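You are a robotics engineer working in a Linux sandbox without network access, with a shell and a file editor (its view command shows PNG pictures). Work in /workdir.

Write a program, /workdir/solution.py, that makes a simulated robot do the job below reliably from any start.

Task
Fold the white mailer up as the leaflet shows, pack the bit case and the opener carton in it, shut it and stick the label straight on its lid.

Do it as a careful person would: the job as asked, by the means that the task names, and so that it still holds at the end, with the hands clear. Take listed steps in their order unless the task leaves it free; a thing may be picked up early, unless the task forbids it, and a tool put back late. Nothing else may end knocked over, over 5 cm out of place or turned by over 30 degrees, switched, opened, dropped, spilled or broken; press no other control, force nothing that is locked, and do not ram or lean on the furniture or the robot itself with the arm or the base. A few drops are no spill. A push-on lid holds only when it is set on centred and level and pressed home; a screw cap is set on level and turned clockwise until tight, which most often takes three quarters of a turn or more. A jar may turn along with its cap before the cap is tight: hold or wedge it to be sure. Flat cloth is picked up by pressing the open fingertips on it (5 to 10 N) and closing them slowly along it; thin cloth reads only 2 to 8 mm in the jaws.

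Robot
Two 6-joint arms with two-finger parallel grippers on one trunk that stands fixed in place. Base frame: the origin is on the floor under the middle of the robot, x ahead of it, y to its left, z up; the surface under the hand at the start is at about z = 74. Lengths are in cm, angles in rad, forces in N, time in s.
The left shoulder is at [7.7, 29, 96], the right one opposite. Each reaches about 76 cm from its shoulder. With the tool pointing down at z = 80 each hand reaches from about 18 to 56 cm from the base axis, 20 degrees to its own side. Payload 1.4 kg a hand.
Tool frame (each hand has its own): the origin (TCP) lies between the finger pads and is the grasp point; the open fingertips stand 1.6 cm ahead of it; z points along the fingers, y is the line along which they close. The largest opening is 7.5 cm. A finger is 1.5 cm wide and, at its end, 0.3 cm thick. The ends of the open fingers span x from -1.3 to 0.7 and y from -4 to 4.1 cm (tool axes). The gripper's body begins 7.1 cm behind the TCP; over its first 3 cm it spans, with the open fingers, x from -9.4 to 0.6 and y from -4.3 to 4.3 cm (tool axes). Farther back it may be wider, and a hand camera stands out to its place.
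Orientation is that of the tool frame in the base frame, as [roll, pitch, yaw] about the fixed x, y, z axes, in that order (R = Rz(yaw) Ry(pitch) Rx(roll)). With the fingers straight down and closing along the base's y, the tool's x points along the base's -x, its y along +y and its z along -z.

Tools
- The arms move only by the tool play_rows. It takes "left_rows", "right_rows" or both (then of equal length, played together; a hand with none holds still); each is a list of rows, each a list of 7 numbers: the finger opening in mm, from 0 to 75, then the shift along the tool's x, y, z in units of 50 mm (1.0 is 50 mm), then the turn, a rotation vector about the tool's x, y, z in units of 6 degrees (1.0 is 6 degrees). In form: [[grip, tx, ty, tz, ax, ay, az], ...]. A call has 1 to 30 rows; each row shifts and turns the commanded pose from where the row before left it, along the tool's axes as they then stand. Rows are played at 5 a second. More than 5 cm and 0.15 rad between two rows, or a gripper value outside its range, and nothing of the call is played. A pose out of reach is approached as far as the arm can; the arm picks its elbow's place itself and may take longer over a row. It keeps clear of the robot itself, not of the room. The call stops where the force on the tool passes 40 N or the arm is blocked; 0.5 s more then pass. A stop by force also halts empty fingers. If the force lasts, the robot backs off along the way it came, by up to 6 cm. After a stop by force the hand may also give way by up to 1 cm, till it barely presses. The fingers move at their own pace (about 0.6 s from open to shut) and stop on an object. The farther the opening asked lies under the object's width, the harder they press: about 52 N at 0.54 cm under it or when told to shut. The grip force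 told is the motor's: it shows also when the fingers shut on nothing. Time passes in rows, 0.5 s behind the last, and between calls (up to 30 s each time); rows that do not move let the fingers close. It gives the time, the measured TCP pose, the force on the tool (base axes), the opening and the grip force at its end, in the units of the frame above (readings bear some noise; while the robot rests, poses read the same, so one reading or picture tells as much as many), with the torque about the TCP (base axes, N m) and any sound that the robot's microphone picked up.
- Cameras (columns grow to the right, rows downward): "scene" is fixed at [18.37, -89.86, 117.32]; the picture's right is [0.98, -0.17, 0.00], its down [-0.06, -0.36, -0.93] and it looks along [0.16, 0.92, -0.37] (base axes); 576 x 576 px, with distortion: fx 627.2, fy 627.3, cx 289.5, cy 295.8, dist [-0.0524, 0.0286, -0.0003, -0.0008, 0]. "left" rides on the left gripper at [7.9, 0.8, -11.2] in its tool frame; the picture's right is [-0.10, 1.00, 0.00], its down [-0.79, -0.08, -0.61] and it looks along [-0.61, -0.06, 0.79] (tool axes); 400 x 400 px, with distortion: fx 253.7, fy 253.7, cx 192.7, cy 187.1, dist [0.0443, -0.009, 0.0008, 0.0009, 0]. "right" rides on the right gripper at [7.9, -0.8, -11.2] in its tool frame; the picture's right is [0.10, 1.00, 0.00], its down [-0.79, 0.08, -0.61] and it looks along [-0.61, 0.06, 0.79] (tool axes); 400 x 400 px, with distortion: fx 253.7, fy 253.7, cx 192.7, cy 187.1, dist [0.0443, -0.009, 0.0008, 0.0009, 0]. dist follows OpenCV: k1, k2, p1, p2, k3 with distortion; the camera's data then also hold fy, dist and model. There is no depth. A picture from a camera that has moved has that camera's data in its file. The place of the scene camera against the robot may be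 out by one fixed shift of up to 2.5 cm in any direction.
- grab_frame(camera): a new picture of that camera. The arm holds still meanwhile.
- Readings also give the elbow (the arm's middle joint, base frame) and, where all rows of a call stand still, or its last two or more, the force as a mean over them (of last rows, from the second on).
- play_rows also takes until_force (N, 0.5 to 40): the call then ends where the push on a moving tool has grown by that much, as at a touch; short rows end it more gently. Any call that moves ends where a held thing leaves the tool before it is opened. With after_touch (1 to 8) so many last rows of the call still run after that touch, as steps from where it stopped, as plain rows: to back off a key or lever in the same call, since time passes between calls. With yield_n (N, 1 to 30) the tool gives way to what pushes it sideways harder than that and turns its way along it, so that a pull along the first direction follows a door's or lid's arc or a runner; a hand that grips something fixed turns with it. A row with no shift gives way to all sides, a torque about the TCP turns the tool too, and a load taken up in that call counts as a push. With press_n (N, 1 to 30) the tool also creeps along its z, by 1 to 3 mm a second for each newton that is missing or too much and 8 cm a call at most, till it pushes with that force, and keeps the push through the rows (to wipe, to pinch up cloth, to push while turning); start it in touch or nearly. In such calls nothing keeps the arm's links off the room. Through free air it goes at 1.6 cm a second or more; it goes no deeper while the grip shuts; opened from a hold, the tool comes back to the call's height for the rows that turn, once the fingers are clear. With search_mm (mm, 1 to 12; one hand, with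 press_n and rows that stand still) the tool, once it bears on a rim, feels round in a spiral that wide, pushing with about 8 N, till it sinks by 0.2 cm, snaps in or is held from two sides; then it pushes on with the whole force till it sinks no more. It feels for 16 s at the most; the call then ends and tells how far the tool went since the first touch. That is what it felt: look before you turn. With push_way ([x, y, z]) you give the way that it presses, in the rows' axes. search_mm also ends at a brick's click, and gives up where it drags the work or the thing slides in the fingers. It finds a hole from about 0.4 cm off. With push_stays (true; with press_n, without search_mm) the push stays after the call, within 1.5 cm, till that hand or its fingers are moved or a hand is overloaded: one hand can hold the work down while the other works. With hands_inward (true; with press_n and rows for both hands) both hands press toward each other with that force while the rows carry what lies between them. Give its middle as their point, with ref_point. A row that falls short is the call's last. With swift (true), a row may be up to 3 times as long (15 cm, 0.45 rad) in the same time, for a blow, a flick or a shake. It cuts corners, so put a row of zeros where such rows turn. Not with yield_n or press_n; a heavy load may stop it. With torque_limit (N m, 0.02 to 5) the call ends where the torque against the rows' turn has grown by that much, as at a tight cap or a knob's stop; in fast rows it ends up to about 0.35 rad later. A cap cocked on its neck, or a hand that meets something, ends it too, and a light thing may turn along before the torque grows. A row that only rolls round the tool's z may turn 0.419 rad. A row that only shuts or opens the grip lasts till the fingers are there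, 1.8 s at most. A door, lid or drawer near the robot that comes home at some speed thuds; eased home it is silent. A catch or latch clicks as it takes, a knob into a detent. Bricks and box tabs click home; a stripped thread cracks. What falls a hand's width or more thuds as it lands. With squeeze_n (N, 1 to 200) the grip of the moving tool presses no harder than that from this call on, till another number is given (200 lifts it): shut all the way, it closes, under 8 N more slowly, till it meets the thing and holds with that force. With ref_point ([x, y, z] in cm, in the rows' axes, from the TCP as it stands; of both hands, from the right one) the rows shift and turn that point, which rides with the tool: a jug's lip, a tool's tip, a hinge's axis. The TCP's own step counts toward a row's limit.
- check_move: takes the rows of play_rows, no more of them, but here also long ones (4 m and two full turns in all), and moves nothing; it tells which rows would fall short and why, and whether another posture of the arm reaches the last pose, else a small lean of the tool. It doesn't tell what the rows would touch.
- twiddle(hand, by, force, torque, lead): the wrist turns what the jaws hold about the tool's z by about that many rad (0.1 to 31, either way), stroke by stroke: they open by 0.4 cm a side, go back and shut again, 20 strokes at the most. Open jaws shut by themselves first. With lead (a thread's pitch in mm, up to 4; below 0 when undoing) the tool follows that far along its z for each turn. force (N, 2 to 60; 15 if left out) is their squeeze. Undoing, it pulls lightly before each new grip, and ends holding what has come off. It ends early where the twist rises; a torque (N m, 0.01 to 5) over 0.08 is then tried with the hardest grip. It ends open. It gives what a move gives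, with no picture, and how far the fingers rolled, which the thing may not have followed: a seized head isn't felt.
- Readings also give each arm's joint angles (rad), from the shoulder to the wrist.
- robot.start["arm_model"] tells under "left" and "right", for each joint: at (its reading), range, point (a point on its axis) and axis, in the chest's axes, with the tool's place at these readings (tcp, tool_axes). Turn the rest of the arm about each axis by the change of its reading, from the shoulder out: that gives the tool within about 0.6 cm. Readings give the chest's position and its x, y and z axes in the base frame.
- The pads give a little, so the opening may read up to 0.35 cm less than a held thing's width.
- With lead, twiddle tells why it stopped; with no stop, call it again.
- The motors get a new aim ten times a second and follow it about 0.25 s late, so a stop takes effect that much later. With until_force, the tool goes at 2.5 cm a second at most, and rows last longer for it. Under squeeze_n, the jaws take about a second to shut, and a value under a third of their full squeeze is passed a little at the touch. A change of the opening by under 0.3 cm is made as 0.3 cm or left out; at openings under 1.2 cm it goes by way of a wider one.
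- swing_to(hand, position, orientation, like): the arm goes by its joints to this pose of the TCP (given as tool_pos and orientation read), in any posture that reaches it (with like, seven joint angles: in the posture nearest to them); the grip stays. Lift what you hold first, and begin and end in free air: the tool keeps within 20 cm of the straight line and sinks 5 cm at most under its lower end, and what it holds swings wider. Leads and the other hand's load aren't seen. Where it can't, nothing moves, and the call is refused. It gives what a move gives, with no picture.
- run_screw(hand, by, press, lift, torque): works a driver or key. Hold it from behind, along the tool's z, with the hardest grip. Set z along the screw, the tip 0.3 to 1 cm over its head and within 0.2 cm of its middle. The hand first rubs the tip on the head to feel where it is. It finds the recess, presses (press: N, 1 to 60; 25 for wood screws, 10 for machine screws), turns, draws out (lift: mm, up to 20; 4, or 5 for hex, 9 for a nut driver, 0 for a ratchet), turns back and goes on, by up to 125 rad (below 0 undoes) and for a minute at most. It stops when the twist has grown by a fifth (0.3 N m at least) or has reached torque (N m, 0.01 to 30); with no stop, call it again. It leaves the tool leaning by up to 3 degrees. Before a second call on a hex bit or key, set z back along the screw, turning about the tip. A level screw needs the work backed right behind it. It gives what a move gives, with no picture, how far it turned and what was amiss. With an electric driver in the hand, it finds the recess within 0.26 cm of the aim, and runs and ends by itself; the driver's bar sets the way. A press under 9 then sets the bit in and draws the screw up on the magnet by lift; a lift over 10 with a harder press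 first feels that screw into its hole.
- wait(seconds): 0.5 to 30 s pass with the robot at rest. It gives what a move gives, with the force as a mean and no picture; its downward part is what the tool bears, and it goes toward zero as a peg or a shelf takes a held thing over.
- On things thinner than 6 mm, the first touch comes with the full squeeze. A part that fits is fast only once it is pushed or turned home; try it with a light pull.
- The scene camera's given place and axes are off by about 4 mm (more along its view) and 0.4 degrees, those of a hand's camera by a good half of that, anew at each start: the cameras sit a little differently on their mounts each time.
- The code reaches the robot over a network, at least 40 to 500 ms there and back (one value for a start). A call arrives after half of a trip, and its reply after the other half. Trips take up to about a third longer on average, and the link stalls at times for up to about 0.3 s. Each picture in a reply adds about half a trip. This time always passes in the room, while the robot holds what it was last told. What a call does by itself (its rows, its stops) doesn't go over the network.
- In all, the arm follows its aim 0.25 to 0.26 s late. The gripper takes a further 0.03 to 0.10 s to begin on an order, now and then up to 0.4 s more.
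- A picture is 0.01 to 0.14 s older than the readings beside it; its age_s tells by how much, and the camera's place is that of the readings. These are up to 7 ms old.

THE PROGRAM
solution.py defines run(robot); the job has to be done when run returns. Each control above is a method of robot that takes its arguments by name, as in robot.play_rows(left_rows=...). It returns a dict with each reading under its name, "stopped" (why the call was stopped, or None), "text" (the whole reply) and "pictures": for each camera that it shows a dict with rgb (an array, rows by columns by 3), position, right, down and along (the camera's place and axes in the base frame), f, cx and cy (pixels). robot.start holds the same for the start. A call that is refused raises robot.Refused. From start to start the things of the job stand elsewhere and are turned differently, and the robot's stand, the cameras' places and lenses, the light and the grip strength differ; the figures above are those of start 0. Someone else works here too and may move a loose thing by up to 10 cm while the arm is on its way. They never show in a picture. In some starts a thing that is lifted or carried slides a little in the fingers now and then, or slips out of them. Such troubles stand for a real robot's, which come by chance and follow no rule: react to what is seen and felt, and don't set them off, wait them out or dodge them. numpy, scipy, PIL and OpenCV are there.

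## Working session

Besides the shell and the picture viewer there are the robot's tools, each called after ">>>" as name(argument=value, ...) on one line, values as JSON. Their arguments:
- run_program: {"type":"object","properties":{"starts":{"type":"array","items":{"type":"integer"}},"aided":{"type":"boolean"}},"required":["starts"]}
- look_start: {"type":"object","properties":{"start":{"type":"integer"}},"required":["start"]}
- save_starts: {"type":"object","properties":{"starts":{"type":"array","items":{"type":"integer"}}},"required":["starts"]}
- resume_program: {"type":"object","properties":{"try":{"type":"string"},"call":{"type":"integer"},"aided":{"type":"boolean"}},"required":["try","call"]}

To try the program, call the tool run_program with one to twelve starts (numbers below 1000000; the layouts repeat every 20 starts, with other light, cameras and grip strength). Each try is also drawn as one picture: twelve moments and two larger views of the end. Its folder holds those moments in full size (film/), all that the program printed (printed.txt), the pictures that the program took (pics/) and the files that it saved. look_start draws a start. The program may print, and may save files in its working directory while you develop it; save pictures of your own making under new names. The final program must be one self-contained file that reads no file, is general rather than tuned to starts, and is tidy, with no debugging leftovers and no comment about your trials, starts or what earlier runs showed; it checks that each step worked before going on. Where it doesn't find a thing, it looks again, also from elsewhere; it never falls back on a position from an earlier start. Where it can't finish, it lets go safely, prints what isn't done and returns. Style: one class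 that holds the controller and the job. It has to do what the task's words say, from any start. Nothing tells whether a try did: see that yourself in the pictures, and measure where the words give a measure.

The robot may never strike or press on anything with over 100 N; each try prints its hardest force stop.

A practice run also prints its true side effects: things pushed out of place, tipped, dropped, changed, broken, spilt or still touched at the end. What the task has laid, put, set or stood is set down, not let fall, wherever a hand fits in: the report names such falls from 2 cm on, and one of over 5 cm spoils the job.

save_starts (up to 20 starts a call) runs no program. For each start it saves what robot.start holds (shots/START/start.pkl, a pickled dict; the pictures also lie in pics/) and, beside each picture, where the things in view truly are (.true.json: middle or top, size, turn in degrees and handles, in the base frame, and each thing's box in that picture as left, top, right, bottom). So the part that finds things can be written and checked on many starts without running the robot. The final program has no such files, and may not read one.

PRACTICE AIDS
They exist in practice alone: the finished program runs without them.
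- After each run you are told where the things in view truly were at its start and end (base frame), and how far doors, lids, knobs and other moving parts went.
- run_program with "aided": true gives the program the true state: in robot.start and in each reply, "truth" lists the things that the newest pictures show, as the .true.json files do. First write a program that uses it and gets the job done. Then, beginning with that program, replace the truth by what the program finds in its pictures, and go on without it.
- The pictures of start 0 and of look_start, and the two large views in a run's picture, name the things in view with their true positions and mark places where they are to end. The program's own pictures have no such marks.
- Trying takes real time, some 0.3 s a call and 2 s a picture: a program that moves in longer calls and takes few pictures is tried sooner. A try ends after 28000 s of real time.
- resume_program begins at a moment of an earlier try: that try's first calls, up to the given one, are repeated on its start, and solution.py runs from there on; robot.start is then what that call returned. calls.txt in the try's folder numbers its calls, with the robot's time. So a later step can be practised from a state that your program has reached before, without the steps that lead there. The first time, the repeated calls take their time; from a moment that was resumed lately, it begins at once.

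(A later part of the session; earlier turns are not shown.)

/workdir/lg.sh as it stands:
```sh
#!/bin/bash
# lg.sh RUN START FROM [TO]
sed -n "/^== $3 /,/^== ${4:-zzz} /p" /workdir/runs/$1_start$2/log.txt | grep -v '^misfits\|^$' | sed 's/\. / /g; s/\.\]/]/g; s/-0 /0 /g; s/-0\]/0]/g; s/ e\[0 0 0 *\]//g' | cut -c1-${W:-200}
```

>>> run_program(starts=[246], aided=true)

```text
start 246: the program ran to its end; ended at 590 s after 398 calls; force stops 0; side effects: none; picture: runs/152_start246/film.png
truly, at the start (base frame, cm): white mailer middle [41.3, 2.1, 74.1], turned -99.0 degrees; bit case middle [46.6, 39.4, 74.9], turned 10.0 degrees; white mailer inside top [41.7, 2.0, 74.3], turned -99.0 degrees; opener carton middle [61.0, 43.5, 74.9], turned -23.0 degrees; label middle [52.9, -28.0, 81.5], turned -86.0 degrees; white mailer right front ear middle [31.3, -7.9, 74.1], turned to -0.0 degrees (shut 90.0, open 0.0); white mailer front wall middle [32.9, 3.3, 74.1], turned to 0.0 degrees (shut 90.0, open 0.0); white mailer right outer wall middle [39.4, -10.3, 74.1], turned to -0.0 degrees (shut 90.0, open 0.0); white mailer right wall top middle [38.9, -13.7, 74.1], turned to 0.0 degrees (shut 90.0, open 0.0); white mailer right inner wall middle [38.4, -17.1, 74.1], turned to 0.0 degrees (shut 90.0, open 0.0); white mailer left front ear middle [34.7, 14.6, 74.1], turned to -0.0 degrees (shut 90.0, open 0.0); white mailer right back ear middle [47.9, -10.4, 74.1], turned to 0.0 degrees (shut 90.0, open 0.0); white mailer left outer wall middle [43.2, 14.4, 74.1], turned to -0.0 degrees (shut 90.0, open 0.0); white mailer left wall top middle [43.7, 17.9, 74.1], turned to 0.0 degrees (shut 90.0, open 0.0); white mailer left inner wall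 middle [44.2, 21.3, 74.1], turned to 0.0 degrees (shut 90.0, open 0.0); white mailer back wall middle [49.8, 0.8, 74.1], turned to -0.0 degrees (shut 90.0, open 0.0)
truly, at the end (base frame, cm): white mailer middle [38.8, 9.1, 74.1], turned -84.0 degrees; bit case middle [39.1, 9.4, 75.2], turned -83.0 degrees; white mailer inside top [39.2, 9.1, 74.3], turned -84.0 degrees; opener carton middle [39.0, 9.1, 77.1], turned -83.0 degrees; label middle [52.9, -28.0, 81.5], turned -86.0 degrees; white mailer left wall top middle [37.8, 18.0, 80.5], turned to 80.1 degrees (shut 90.0, open 0.0); white mailer left lid wing middle [46.3, 20.4, 85.0], turned to 9.2 degrees (shut 90.0, open 0.0); white mailer left inner wall middle [37.9, 17.6, 77.5], turned to 99.1 degrees (shut 90.0, open 0.0); white mailer left front ear middle [34.8, 17.7, 77.1], turned to 89.5 degrees (shut 90.0, open 0.0); white mailer left back ear middle [41.2, 18.4, 77.4], turned to 89.4 degrees (shut 90.0, open 0.0); white mailer lid middle [47.8, 10.0, 84.8], turned to -27.0 degrees (shut 90.0, open 0.0); white mailer front wall middle [33.5, 8.5, 77.3], turned to 90.5 degrees (shut 90.0, open 0.0); white mailer back wall middle [44.5, 9.7, 77.3], turned to 83.4 degrees (shut 90.0, open 0.0); white mailer tuck flap middle [49.5, 10.2, 91.7], turned to 57.7 degrees (shut 90.0, open 0.0); label feeder middle [57.2, -27.7, 77.7], turned -86.0 degrees; white mailer right wall top middle [39.8, 0.1, 80.5], turned to 80.0 degrees (shut 90.0, open 0.0)
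truly, parts that move: white mailer right front ear turns from 90 (shut) to 0 (open) degrees: -0 at the start, -70.4 to 149.4 on the way, 89.5 at the end; white mailer front wall turns from 90 (shut) to 0 (open) degrees: 0 at the start, -0.1 to 158.7 on the way, 90.5 at the end; white mailer right outer wall turns from 90 (shut) to 0 (open) degrees: -0 at the start, -0.1 to 90.4 on the way, 89.6 at the end; white mailer right wall top turns from 90 (shut) to 0 (open) degrees: 0 at the start, 0 to 89.4 on the way, 80 at the end; white mailer right inner wall turns from 90 (shut) to 0 (open) degrees: 0 at the start, 0 to 116.7 on the way, 99.3 at the end; white mailer left front ear turns from 90 (shut) to 0 (open) degrees: -0 at the start, -70.4 to 144.8 on the way, 89.5 at the end; white mailer right back ear turns from 90 (shut) to 0 (open) degrees: 0 at the start, -74.1 to 148.5 on the way, 89.4 at the end; white mailer left outer wall turns from 90 (shut) to 0 (open) degrees: -0 at the start, -0 to 90.4 on the way, 89.6 at the end
Trying to fold the front wall: the right hand missed the front wall.
```

```bash
cd /workdir && cp dev/final_140.py solution.py && ./lg.sh 152 246 carton | head -26 | cut -c1-260; grep -h "^left \[" runs/152_start246/log.txt | tail -1; grep -n "JOINT_RANGE =" -A2 src/1_geometry.py; grep -n "def true_pose" -A22 src/1_geometry.py
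```

```text
== carton call 377
378 [559] stand_box:1683 L[-0.9 21 14.8] e[0.1 0 -0.2] F[-2 0 -1] o7.47 R[-1.3 -20.8 15.3] e[-0.3 0.2 0.3] F[-4 -1 -1] o7.45 
381 LOOK stand_box:1685 [38.8 9.2 6.3] lid-29 w0.04 197/280 ERR [0.1 0 0.1] tuck+4
382 [562] pack:1699 R[-3.1 -36 17.9] e[-0.1 0 -0.1] F[2 -1 0] o7.45 
383 [566] pick:1244 L[20.6 30.4 10.8] e[0 -0.1 0 ] F[-6 0 0] o7.47 
    joints [-0.23, 0.73, 0.0, 1.31, 0.64, 1.62, 0.15] mine [-0.23, 0.73, 1.31, 0.64, 1.62, 0.15] cmd [-0.23, 0.72, 1.32, 0.62, 1.62, 0.15] gap [0.09, 0.01]
found opener carton [ 60.6  43.7 -22.6] error [-0.36, 0.08] 0.4 pictures 1
GRASP [ 60.6  43.7 -22.6] [ 0.5  0  -0.9] [0.2, 0.2]
385 [568] pick:1246 L[25.6 32 3.3] e[0.1 0.1 0.1] F[1 -1 2] o7.47 
    joints [-0.31, 1.03, 0.0, 1.06, 0.58, 1.25, -0.58] mine [-0.31, 1.04, 1.06, 0.59, 1.25, -0.58] cmd [-0.32, 1.04, 1.07, 0.58, 1.24, -0.6] gap [0.19, 0.02]
387 [571] pick:1248 L[25.4 31.9 0.6] e[0 0 -0.1] F[-4 -2 2] o7.47 
    joints [-0.32, 1.08, 0.0, 1.09, 0.52, 1.24, -0.59] mine [-0.32, 1.08, 1.09, 0.52, 1.24, -0.59] cmd [-0.32, 1.08, 1.1, 0.52, 1.24, -0.6] gap [0.12, 0.01]
389 [574] pick:1250 L[25.5 31.9 0.5] e[0.1 0 -0.2] F[1 1 -1] o4.12 
    joints [-0.32, 1.08, 0.0, 1.08, 0.52, 1.24, -0.6] mine [-0.32, 1.08, 1.09, 0.52, 1.24, -0.6] cmd [-0.32, 1.08, 1.1, 0.52, 1.24, -0.6] gap [0.2, 0.0]
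390 [575] pick:1252 L[25.3 31.9 3.2] e[-0.2 0 -0.5] F[5 1 -3] o4.12 
    joints [-0.32, 1.04, 0.0, 1.06, 0.6, 1.24, -0.6] mine [-0.32, 1.04, 1.05, 0.6, 1.24, -0.6] cmd [-0.32, 1.03, 1.06, 0.6, 1.24, -0.6] gap [0.51, 0.01]
391 [581] pack:1703 L[0.1 -0.2 9.7] e[-0.2 0 0 ] F[-4 3 -1] o4.12 | o[ 0   0  10.3 -1.3]
393 [583] set_down:1274 L[0.3 -0.3 5.9] e[-0.2 0 0 ] F[-1 0 1] o4.12 | o[ 0.2 -0.1  6.5  0.7]
394 [586] set_down:1276 L[0.3 -0.2 2.6] e[-0.2 0 0 ] F[0 0 1] o4.12 | o[ 0.2 0   3.1  0.7]
395 [587] set_down:1278 L[0.4 -0.3 2.5] e[-0.1 0 0 ] F[-2 0 1] o5.12 
396 [588] set_down:1280 L[0.3 -0.2 9.6] e[-0.2 0 -0.4] F[0 0 -2] o5.12 
398 [590] pack:1708 L[-0.3 17.8 10 ] e[0.3 0.1 0 ] F[-2 0 0] o5.12 
== end call 398
left [-0.3 -0.1  0.3  2.1 -0.4 -3.1] [ 1.2  0.8 -0.8 -1.   0.3 -0.1  0.   0.2 -0.1  0.2 -0.3 -0.  -0.1  0.1  0.2 -0.4  0.4  0.5]
92:JOINT_RANGE = np.array([[-2.583, 3.019], [-1.536, 2.059], [0.035, 3.054],
93-                        [-1.536, 1.536], [0.035, 3.107], [-2.059, 2.059]])
94-JOINT_STIFFNESS = vec(200, 300, 250, 30, 15, 15)    # N m / rad
170:def true_pose(hand, q, torques, errors):
171-    """Where the TCP really is at these joint readings."""
172-    tcp, axes, points, _ = forward(hand, q + errors[:6] + (JOINT_SAG + errors[12:18]) * torques)
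173-    trim = WRIST_TRIM @ np.r_[1, errors[3:6]] * (1, SIDE[hand], 1)
174-    stretch = (points[3] - points[1]) / 51.7
175-    tcp = tcp - stretch * 0.027 * trim[0] ** 2 / max(1 - stretch @ stretch, 0.05)    # the trim fails at full reach
176-    pivot, lean = vec(35, 0, TABLE), rotation(errors[21:24] + (0.0065 * SIDE[hand], -0.017, 0))
177-    return lean @ (tcp - pivot) + pivot + trim + errors[18:21], lean @ axes
178-
179-
180-# ---------------------------------------------------------------- the mailer
181-
182-CARD = 0.26
183-FLOOR_X, WALL, LID = 5.4, 6.32, 10.43
184-LID_TOP = WALL + CARD / 2
185-SIZES = {'bit case': vec(10, 4.8, 1.9), 'opener carton': vec(12.8, 4.2, 1.8), 'label': vec(8, 5.8, 0)}
186-LEVELS = {'bit case': CARD, 'opener carton': CARD + SIZES['bit case'][2]}    # the carton lies on the case
187-PACKING_PLACE = vec(0.3, -0.25, 0)
188-LABEL_HEIGHT, LABEL_SLANT = 7.5, 27    # how high the label lies on its feeder, and how steeply it is laid down
189-LABEL_PLACE = vec(0, -1.75, LID_TOP)
190-
191-
192-def mailer_panels():
```

```bash
cd /workdir && ls && wc -l src/*.py dev/job.py && cmp solution.py dev/final_140.py && echo same
```

```text
__pycache__
build.sh
crop.sh
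dev
last.sh
lg.sh
log.txt
pics
runs
sheet.sh
shots
solution.py
src
src_c13
src_c14
src_c18
src_c19
start0
sum.sh
tmp
   393 src/1_geometry.py
   452 src/2_vision.py
   372 src/3_control.py
   793 src/4_steps.py
  2010 dev/job.py
  4020 total
same
```

```bash
cd /workdir && cat src/3_control.py
```

```text
# ---------------------------------------------------------------- the job

# Left-hand poses (point, yaw, pitch, roll) from which the flat blank is seen; the right hand mirrors them.
WIDE_STATIONS = [((11, 12, 13), 10, 10, 0), ((-4, 20, 16), 5, 0, -55), ((-4, 15, 17), -40, 40, 5),
                 ((4, 24, 15), -50, 55, 0), ((12, 16, 13), -105, 0, 10)]
CLOSE_STATIONS = [((0, 12, 7), -100, 25, -20), ((14, 17, 10), -105, -10, 0), ((12, 9, 10), -110, 40, 5),
                  ((-8, 21, 20), -60, 40, 20), ((7, 10, 6), -30, 50, 15), ((6, 15, 9), 20, 65, -5),
                  ((7, 7, 10), 25, 45, -60), ((-10, 7, 11), 5, -10, -45)]
LOOKOUT = ((-1, 21, 15), -70, 25, 0)
OTHER_LOOKOUTS = ((-3, 20, 21), -55, 5, 0), ((2, 27, 19), -70, 20, 0)
PARKED = ((-3, 36, 18), -60, 30, 0)
TO_FRONT, FRONT_VIEW = ((-6, 18, 22), -45, 10, 0), ((-8, 0, 21), 0, 0, 0)

# Where the mailer is put for the walls and the left side, for the right side, for the tuck flap and for the rest.
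FIRST_PLACE, SECOND_PLACE, TUCK_PLACE, LAST_PLACE = vec(39, 3, 8), vec(38, 16.5, 0), vec(37, 3, 0), vec(39, 9, 7)

# Grip force for what is packed, in the order of packing, and where along the label the fingertips take it.
ITEMS = {'bit case': 20, 'opener carton': 10}
LABEL_GRIP = -2.5

# How far a packed item may lie off its place before a lid wing comes down on it.
PLAY = {'bit case': 1.8, 'opener carton': 1.1}

# Outer wall, wall top, inner wall, front ear and back ear of a side whose tabs are in their slots.
LOCKED_SIDE = (90, 79, 100, 89, 89)

WING_DOUBTS = {'left wing': (2, 15, 30)}
WINGS_DOUBTS = {'lid': range(-30, 46, 15), 'left wing': (10, 40, 65, 95), 'right wing': (10, 40, 65, 95)}
LID_DOUBTS = {'lid': range(10, 95, 12), 'tuck': (45, 60, 88)}


def side_doubts(hand):
    return {f'{hand} outer': (0, 16, 33, 50, 90), f'{hand} top': (0, 15, 38, 81), f'{hand} inner': (0, 30, 70, 98)}


class MailerJob:
    def __init__(self, robot):
        self.robot = robot
        self.reading = robot.start
        self.errors = {LEFT: np.zeros(24), RIGHT: np.zeros(24), 'scene': np.zeros(6)}
        self.sightings, self.blank_frames = [], []
        self.wood_hues = {camera: [] for camera in self.errors}
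        self.box, self.flat_place, self.table_front = ORIGIN.copy(), None, 21
        self.folds = dict.fromkeys(PANELS, 0.0)
        self.items, self.lost_at = {}, ORIGIN
        self.carried = self.label_hold = None
        self.clicks = 0
        self.grips = {hand: 10 * self.opening(hand) for hand in HANDS}
        self.commanded, self.aims = {}, {}
        for hand in HANDS:
            self.rest(hand)

    # ------------------------------------------------------------ controller

    @staticmethod
    def expect(condition, complaint):
        if not condition:
            raise RuntimeError(complaint)

    def opening(self, hand):
        return self.reading[f'{hand}_opening']

    def read_pose(self, hand):
        return (vec(*self.reading[f'{hand}_tool_pos']),
                Rotation.from_euler('xyz', self.reading[f'{hand}_orientation']).as_matrix())

    def corrected(self, hand, tcp, axes):
        q = inverse(hand, tcp, axes)[0]
        return true_pose(hand, q, gravity_torques(hand, q), self.errors[hand])

    def tip(self, hand, frame=None):
        """The way at which the hand is, in the given frame or the box frame."""
        frame = self.box if frame is None else frame
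        tcp, axes = self.corrected(hand, *self.read_pose(hand))
        return to_frame(frame, tcp + axes @ TIP), rot_z(-frame[2]) @ axes

    def aim(self, hand, frame=None):
        """The way to which the hand was last sent, without its force."""
        frame = self.box if frame is None else frame
        return to_frame(frame, self.aims[hand][0]), rot_z(-frame[2]) @ self.aims[hand][1]

    def rest(self, hand):
        """Take the place where the hand is as the start of its next move."""
        self.commanded[hand] = self.read_pose(hand)
        self.aims[hand] = way_to_base(ORIGIN, self.tip(hand, ORIGIN))

    def command_for(self, hand, tip, axes, force):
        """The pose to ask for so that the soft, misreading arm stands at the tip pose and exerts the force."""
        goal = tip - axes @ TIP
        tcp, turn = goal, axes
        for _ in range(3):
            got = self.corrected(hand, tcp, turn)
            tcp, turn = tcp + goal - got[0], axes @ got[1].T @ turn
        if not force.any():
            return tcp, turn
        q = inverse(hand, tcp, turn)[0]
        _, _, points, directions = forward(hand, q)
        torques = np.cross(directions, tcp + turn @ TIP - points) @ force / 100
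        return forward(hand, q + torques / JOINT_STIFFNESS)[:2]

    def slack(self, hand, ways, frame):
        """How much room (rad) the joints have at these ways; less near the trunk or far aside, where a wall may be."""
        poses = [self.command_for(hand, *way_to_base(frame, way)) for way in ways]
        aside = max(abs(tcp - axes @ WRIST_TO_TCP)[1] for tcp, axes in poses)
        room = min(min(inverse(hand, *pose)[1], trunk_gap(*pose) / 12) for pose in poses)
        return min(room, 0.25) - max(aside - 41, 0) / 100

    def rows_to(self, poses):
        """Rows for each hand that lead from its commanded pose to the given one."""
        gaps = np.array([gap(self.commanded[hand], pose) for hand, pose in poses.items()])
        count = int((gaps / (4.9, 0.147)).max()) + 1
        rows = {hand: [] for hand in poses}
        for hand, pose in poses.items():
            first = last = self.commanded[hand]
            for i in range(count):
                now = blend(first, pose, (i + 1) / count)
                shift, turn = (now[0] - last[0]) @ last[1], rotation_vector(last[1].T @ now[1])
                rows[hand].append(np.r_[self.grips[hand], shift / 5, np.degrees(turn) / 6].tolist())
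                last = now
            self.commanded[hand] = pose
        return rows

    def play(self, path, **options):
        """Play a list of {hand: pose}. Returns why it stopped early, or None; a stop relaxes both arms."""
        parts = [self.rows_to(poses) for poses in path]
        rows = {hand: [row for part in parts for row in part[hand]] for hand in path[0]}
        for first in range(0, max(map(len, rows.values())), 30):
            self.reading = self.robot.play_rows(
                **{f'{hand}_rows': rows[hand][first:first + 30] for hand in rows}, **options)
            self.clicks += str(self.reading.get('heard')).count('click')
            stop = self.reading['stopped'] or ('out of reach' if 'out of reach' in self.reading['text'] else None)
            if self.reading['stopped']:
                self.commanded = {hand: self.read_pose(hand) for hand in HANDS}
            if stop:
                for hand in rows:
                    self.rest(hand)
                return str(stop)
        return None

    def move(self, routes, grip=None, step=2.5, free=False, frame=None, loaded=False, **options):
        """Take the hands through their ways together; a shorter route waits at its end.

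        After a move through free air, part of the lag that is left is made up in the next move.
        A loaded move ends where the held thing leaves the hand.
        """
        frame = self.box if frame is None else frame
        path = []
        for leg in range(max(map(len, routes.values()))):
            goals = {hand: way_to_base(frame, ways[min(leg, len(ways) - 1)]) for hand, ways in routes.items()}
            count = 1
            for hand, goal in goals.items():
                distance, turn = gap(self.aims[hand], goal)
                load = np.linalg.norm(goal[2] - self.aims[hand][2])
                count = max(count, *np.ceil([distance / step, (turn + 0.012 * load) / 0.12, load / 5]).astype(int))
            path += [{hand: within_reach(hand, *self.command_for(hand, *blend(self.aims[hand], goal, (i + 1) / count)))
                      for hand, goal in goals.items()} for i in range(count)]
            self.aims.update(goals)
        if grip is not None:
            self.grips.update(dict.fromkeys(routes, float(np.clip(grip, 0, 75))))
        stop = self.play(path, **options)
        while stop and ('held thing' in stop or (free and stop == 'out of reach')):
            if loaded:
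                return self.wait(0.5)
            behind = [sum(gap(self.commanded[hand], poses[hand])[0] for hand in routes) for poses in path]
            path = path[np.argmin(behind) + 1:]
            stop = path and self.play(path, **options)
        self.expect(not stop, f'a move was stopped ({stop})')
        self.aims.update(goals)
        if free:
            for hand in routes:
                poses = self.commanded[hand], self.read_pose(hand)
                self.commanded[hand] = blend(*poses, 0.6 / max(gap(*poses)[0], 1))

    def go(self, hand, *ways, **options):
        self.move({hand: ways}, **options)

    def both(self, route, **options):
        self.move({hand: route(hand) for hand in HANDS}, **options)

    def swing(self, hand, way, frame=None):
        """Ways from the hand's aim to the given way that are straight in joint space and do not dip."""
        frame = self.box if frame is None else frame
        ends = self.aims[hand], way_to_base(frame, way)
        q = [inverse(hand, end[0] - end[1] @ TIP, end[1])[0] for end in ends]
        ways = []
        for part in (0.25, 0.5, 0.75):
            tcp, axes = forward(hand, q[0] + part * (q[1] - q[0]))[:2]
            tip = tcp + axes @ TIP
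            tip[2] = max(tip[2], min(ends[0][0][2], ends[1][0][2]))
            ways.append((to_frame(frame, tip), rot_z(-frame[2]) @ axes))
        return ways + [way]

    def fly(self, hand, *ways, frame=None, **options):
        """A free move to the first way by the joints, and on through the others."""
        self.go(hand, *self.swing(hand, ways[0], frame), *ways[1:], frame=frame, **{'step': 4, 'free': True, **options})

    def set_grip(self, grip, *hands, **options):
        self.grips.update(dict.fromkeys(hands, float(np.clip(grip, 0, 75))))
        self.play([{hand: self.commanded[hand] for hand in hands}], **options)

    def holds(self, hand, least=0.12, most=0.45):
        return self.grips[hand] == 0 and least <= self.opening(hand) <= most

    def pinch(self, hand, what, least=0.12, most=0.45, **options):
        self.set_grip(0, hand, **options)
        self.expect(self.holds(hand, least, most), f'the {hand} hand missed {what}')

    def press(self, hand, ways, force, **options):
        """Come down on the last of the ways, feel the height there and bear on it."""
        *approach, way = ways
        self.go(hand, *approach, shifted(way, z=1.5), free=True, **options)
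        self.go(hand, shifted(way, z=-0.4), step=0.7)
        felt = shifted(way, z=self.tip(hand)[0][2] - way[0][2])
        self.go(hand, pushing(felt, force))
        missing = force - self.reading[f'{hand}_contact_force'][2]
        if missing > 6:
            self.go(hand, pushing(felt, force + min(missing, 12) - 3))

    def back_out(self, hand):
        """Open a pinch, draw the fingers back in their own plane and raise them over the walls."""
        point, axes = self.tip(hand)

        def way_out(turn):
            back = point - 7 * axes @ rot_y(turn)[:, 2]
            return [(np.maximum(back, (-np.inf, -np.inf, z)), axes) for z in (point[2], 15)]

        self.go(hand, (point, axes))
        pinching = 0.1 < self.opening(hand) < 5
        self.set_grip(10 * self.opening(hand) + 25 if pinching else self.grips[hand], hand, squeeze_n=200)
        if point[2] < 15 or abs(point[1]) < 15:
            routes = map(way_out, (0, 25, -25, 50, -50))
            self.go(hand, *max(routes, key=lambda ways: min(self.slack(hand, ways, self.box), 0.02)), free=True)

    def wait(self, seconds):
        self.reading = self.robot.wait(seconds=seconds)

    # ------------------------------------------------------------ seeing

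    def develop(self, camera, picture):
        """The shot for a picture taken at the present readings."""
        left, _, right = np.linalg.svd(np.c_[picture['right'], picture['down'], picture['along']])
        mount = {'camera': camera, 'eye': vec(*picture['position']), 'axes': left @ right}
        if camera in HANDS:
            tcp, axes = self.read_pose(camera)
            q = inverse(camera, tcp, axes)[0]
            mount.update(eye=(mount['eye'] - tcp) @ axes, axes=axes.T @ mount['axes'],
                         joints=q, torques=gravity_torques(camera, q))
        shot = {'fy': picture['f'], 'dist': np.zeros(5), **picture, 'mount': mount, 'table front': self.table_front}
        shot['eye'], shot['axes'] = camera_pose(mount, self.errors[camera])
        hue, shot['green'], shot['light'] = shades(picture['rgb'])
        hues, wood = self.wood_hues[camera], wood_hue(shot, hue)
        if wood is not None and len(hues) < 9:
            hues.append(wood)
        shot['hue'] = hue - (np.median(hues) if hues else -0.4)
        table = (np.abs(shot['hue']) < 0.12) & (shot['light'] > np.log(35))
        for shade, usual in (('green', -0.2), ('light', np.log(110))):
            shot[shade] -= np.median(shot[shade][table]) if table.sum() > 500 else usual
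        return shot

    def shoot(self, camera):
        return self.develop(camera, self.robot.grab_frame(camera=camera)['pictures'][camera])

    def withdraw(self, *hands, to=LOOKOUT):
        """Open the hands and take them to where their cameras overlook the mailer, short of a wall on the left."""
        def route(hand):
            way = sided(hand, *to)
            return self.swing(hand, shifted(way, y=min(0, 31 - to_base(self.box, way[0])[1])))

        self.move({hand: route(hand) for hand in hands}, grip=75, step=4, free=True)

    def shoot_past_fingers(self, camera):
        """A shot in which the camera's own fingers are blacked out."""
        shot = self.shoot(camera)
        if camera in HANDS:
            tips = TIP + np.outer((-0.5, 0.5), self.opening(camera) * EY)
            first, last = np.sort(project({**shot, **shot['mount']}, tips)[:, 0]).astype(int)
            shot['light'][262:] = shot['light'][140:, :first + 8] = shot['light'][140:, last - 8:] = -5
        return shot

    def look(self, doubts=None, steady=False):
        """Bring the box frame and the folds up to date; if the view is poor, the idle hands look from elsewhere."""
        idle = [hand for hand in HANDS if self.grips[hand] == 75]
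        for station in (None, *OTHER_LOOKOUTS):
            if station and idle:
                self.withdraw(*idle, to=station)
            prior = dict(self.folds, x=self.box[0], y=self.box[1], yaw=self.box[2])
            shots = [self.shoot_past_fingers(camera) for camera in self.errors]
            state = fit_mailer(shots, prior, doubts or {}, steady)
            if state:
                self.box, self.folds = frame_of(state), {name: state[name] for name in PANELS}
                return
        self.expect(False, 'the mailer is not seen clearly')

    def look_flat(self):
        """Find the flat blank again near where it was."""
        self.withdraw(*HANDS)
        shots = [self.shoot(camera) for camera in self.errors]
        frame, area = match_blank(shots, self.box, 16, 24)
        if area > 800:
            self.box = frame
        else:
            self.find_blank()
            shots = [self.shoot(camera) for camera in self.errors]
        state = flat_state(self.box)
        self.box = frame_of(fit_edges(shots, state, state, {'x': 2, 'y': 2, 'yaw': 4}, (0.15, 0.005), (8, 5, 3, 2))[0])

    def find_blank(self):
        """Search the whole table for the flat blank, if need be from several places."""
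        for stand in (None, ((26, 22, 22), -25, 5, 0), ((30, 34, 18), -60, 20, 0), ((34, 12, 24), 0, -5, 0)):
            if stand:
                self.both(lambda hand: self.swing(hand, sided(hand, *stand), ORIGIN),
                          grip=75, step=4, free=True, frame=ORIGIN)
            shots = [self.shoot(camera) for camera in self.errors]
            frame, area = match_blank(shots, vec(35, -5, 0), 28, 60)
            if area > 800:
                self.box = frame
                return
        self.expect(False, 'the flat mailer was not found')

    def survey(self, stations):
        """Look at the flat blank from the stations and calibrate arms and cameras on it."""
        index = len(self.blank_frames)
        frame = vec(np.clip(self.box[0], 32, 36), np.clip(self.box[1], -8, 8), 0)
        shots = []
        for number, station in enumerate(stations):
            self.both(lambda hand: self.swing(hand, sided(hand, *station), frame),
                      grip=75, step=4, free=True, frame=frame)
            shots += [self.shoot(camera) for camera in (self.errors if number == 1 else HANDS)]
        errors, frames = self.errors, self.blank_frames + [self.box]
        for _ in range(2):
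            sightings = []
            for shot in shots:
                shot['eye'], shot['axes'] = camera_pose(shot['mount'], errors[shot['mount']['camera']])
                seen = locate_camera(shot, frames[-1])
                if seen:
                    sightings.append((shot['mount'], index, seen))
            errors, frames, misfits = calibrate(self.sightings + sightings, errors, frames)
        for hand in HANDS:
            good = sum(mount['camera'] == hand and misfit < 7
                       for (mount, *_), misfit in zip(sightings, misfits[len(self.sightings):]))
            self.expect(good >= 0.7 * len(stations), 'the pictures of the flat mailer do not agree')
        self.sightings += sightings
        self.errors, self.blank_frames, self.box = errors, list(frames), frames[-1].copy()
        for hand in HANDS:
            self.aims[hand] = way_to_base(ORIGIN, self.tip(hand, ORIGIN))

    def overlook(self, hand, point, distance):
        """The way, in the base frame, from which the hand's camera best looks down on the point."""
        def way(yaw, pitch):
            axes = tool(yaw, pitch)
            return point - axes @ (3.5 - 0.3 * distance, 0, distance), axes

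        def merit(choice):
            return self.slack(hand, [way(*choice)], ORIGIN) - abs(choice[1] + 15) / 400 - abs(choice[0]) / 3000

        return way(*max(itertools.product(range(-60, 61, 20), range(-15, 46, 10)), key=merit))

    def find(self, hand, name, near=None):
        """Look for a thing on the hand's side of the table, and again from close above till it is seen whole."""
        height = LABEL_HEIGHT if name == 'label' else 0
        places = [vec(x, SIDE[hand] * y, height) for x, y in ((42, 34), (34, 24), (52, 26), (48, 44), (32, 42))]
        for place in ([] if near is None else [vec(*near[:2], height)]) + places:
            distance = 12 if near is not None and (place[:2] == near[:2]).all() else 22 - height
            for aside in (0, 0, 0, -4, 4):
                self.fly(hand, self.overlook(hand, place + (0, aside, 0), distance), grip=75, frame=ORIGIN)
                seen = spot(self.shoot_past_fingers(hand) if height else self.shoot(hand), name, height)
                if not seen or seen[1] > 9 or SIDE[hand] * seen[0][1] < 0:
                    break
                if seen[1] < 1 and np.linalg.norm(seen[0][:2] - place[:2]) < 4 and distance == 12:
                    return seen[0]
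                place, distance = vec(*seen[0][:2], height), 12
        self.expect(False, f'the {name} was not found')
```

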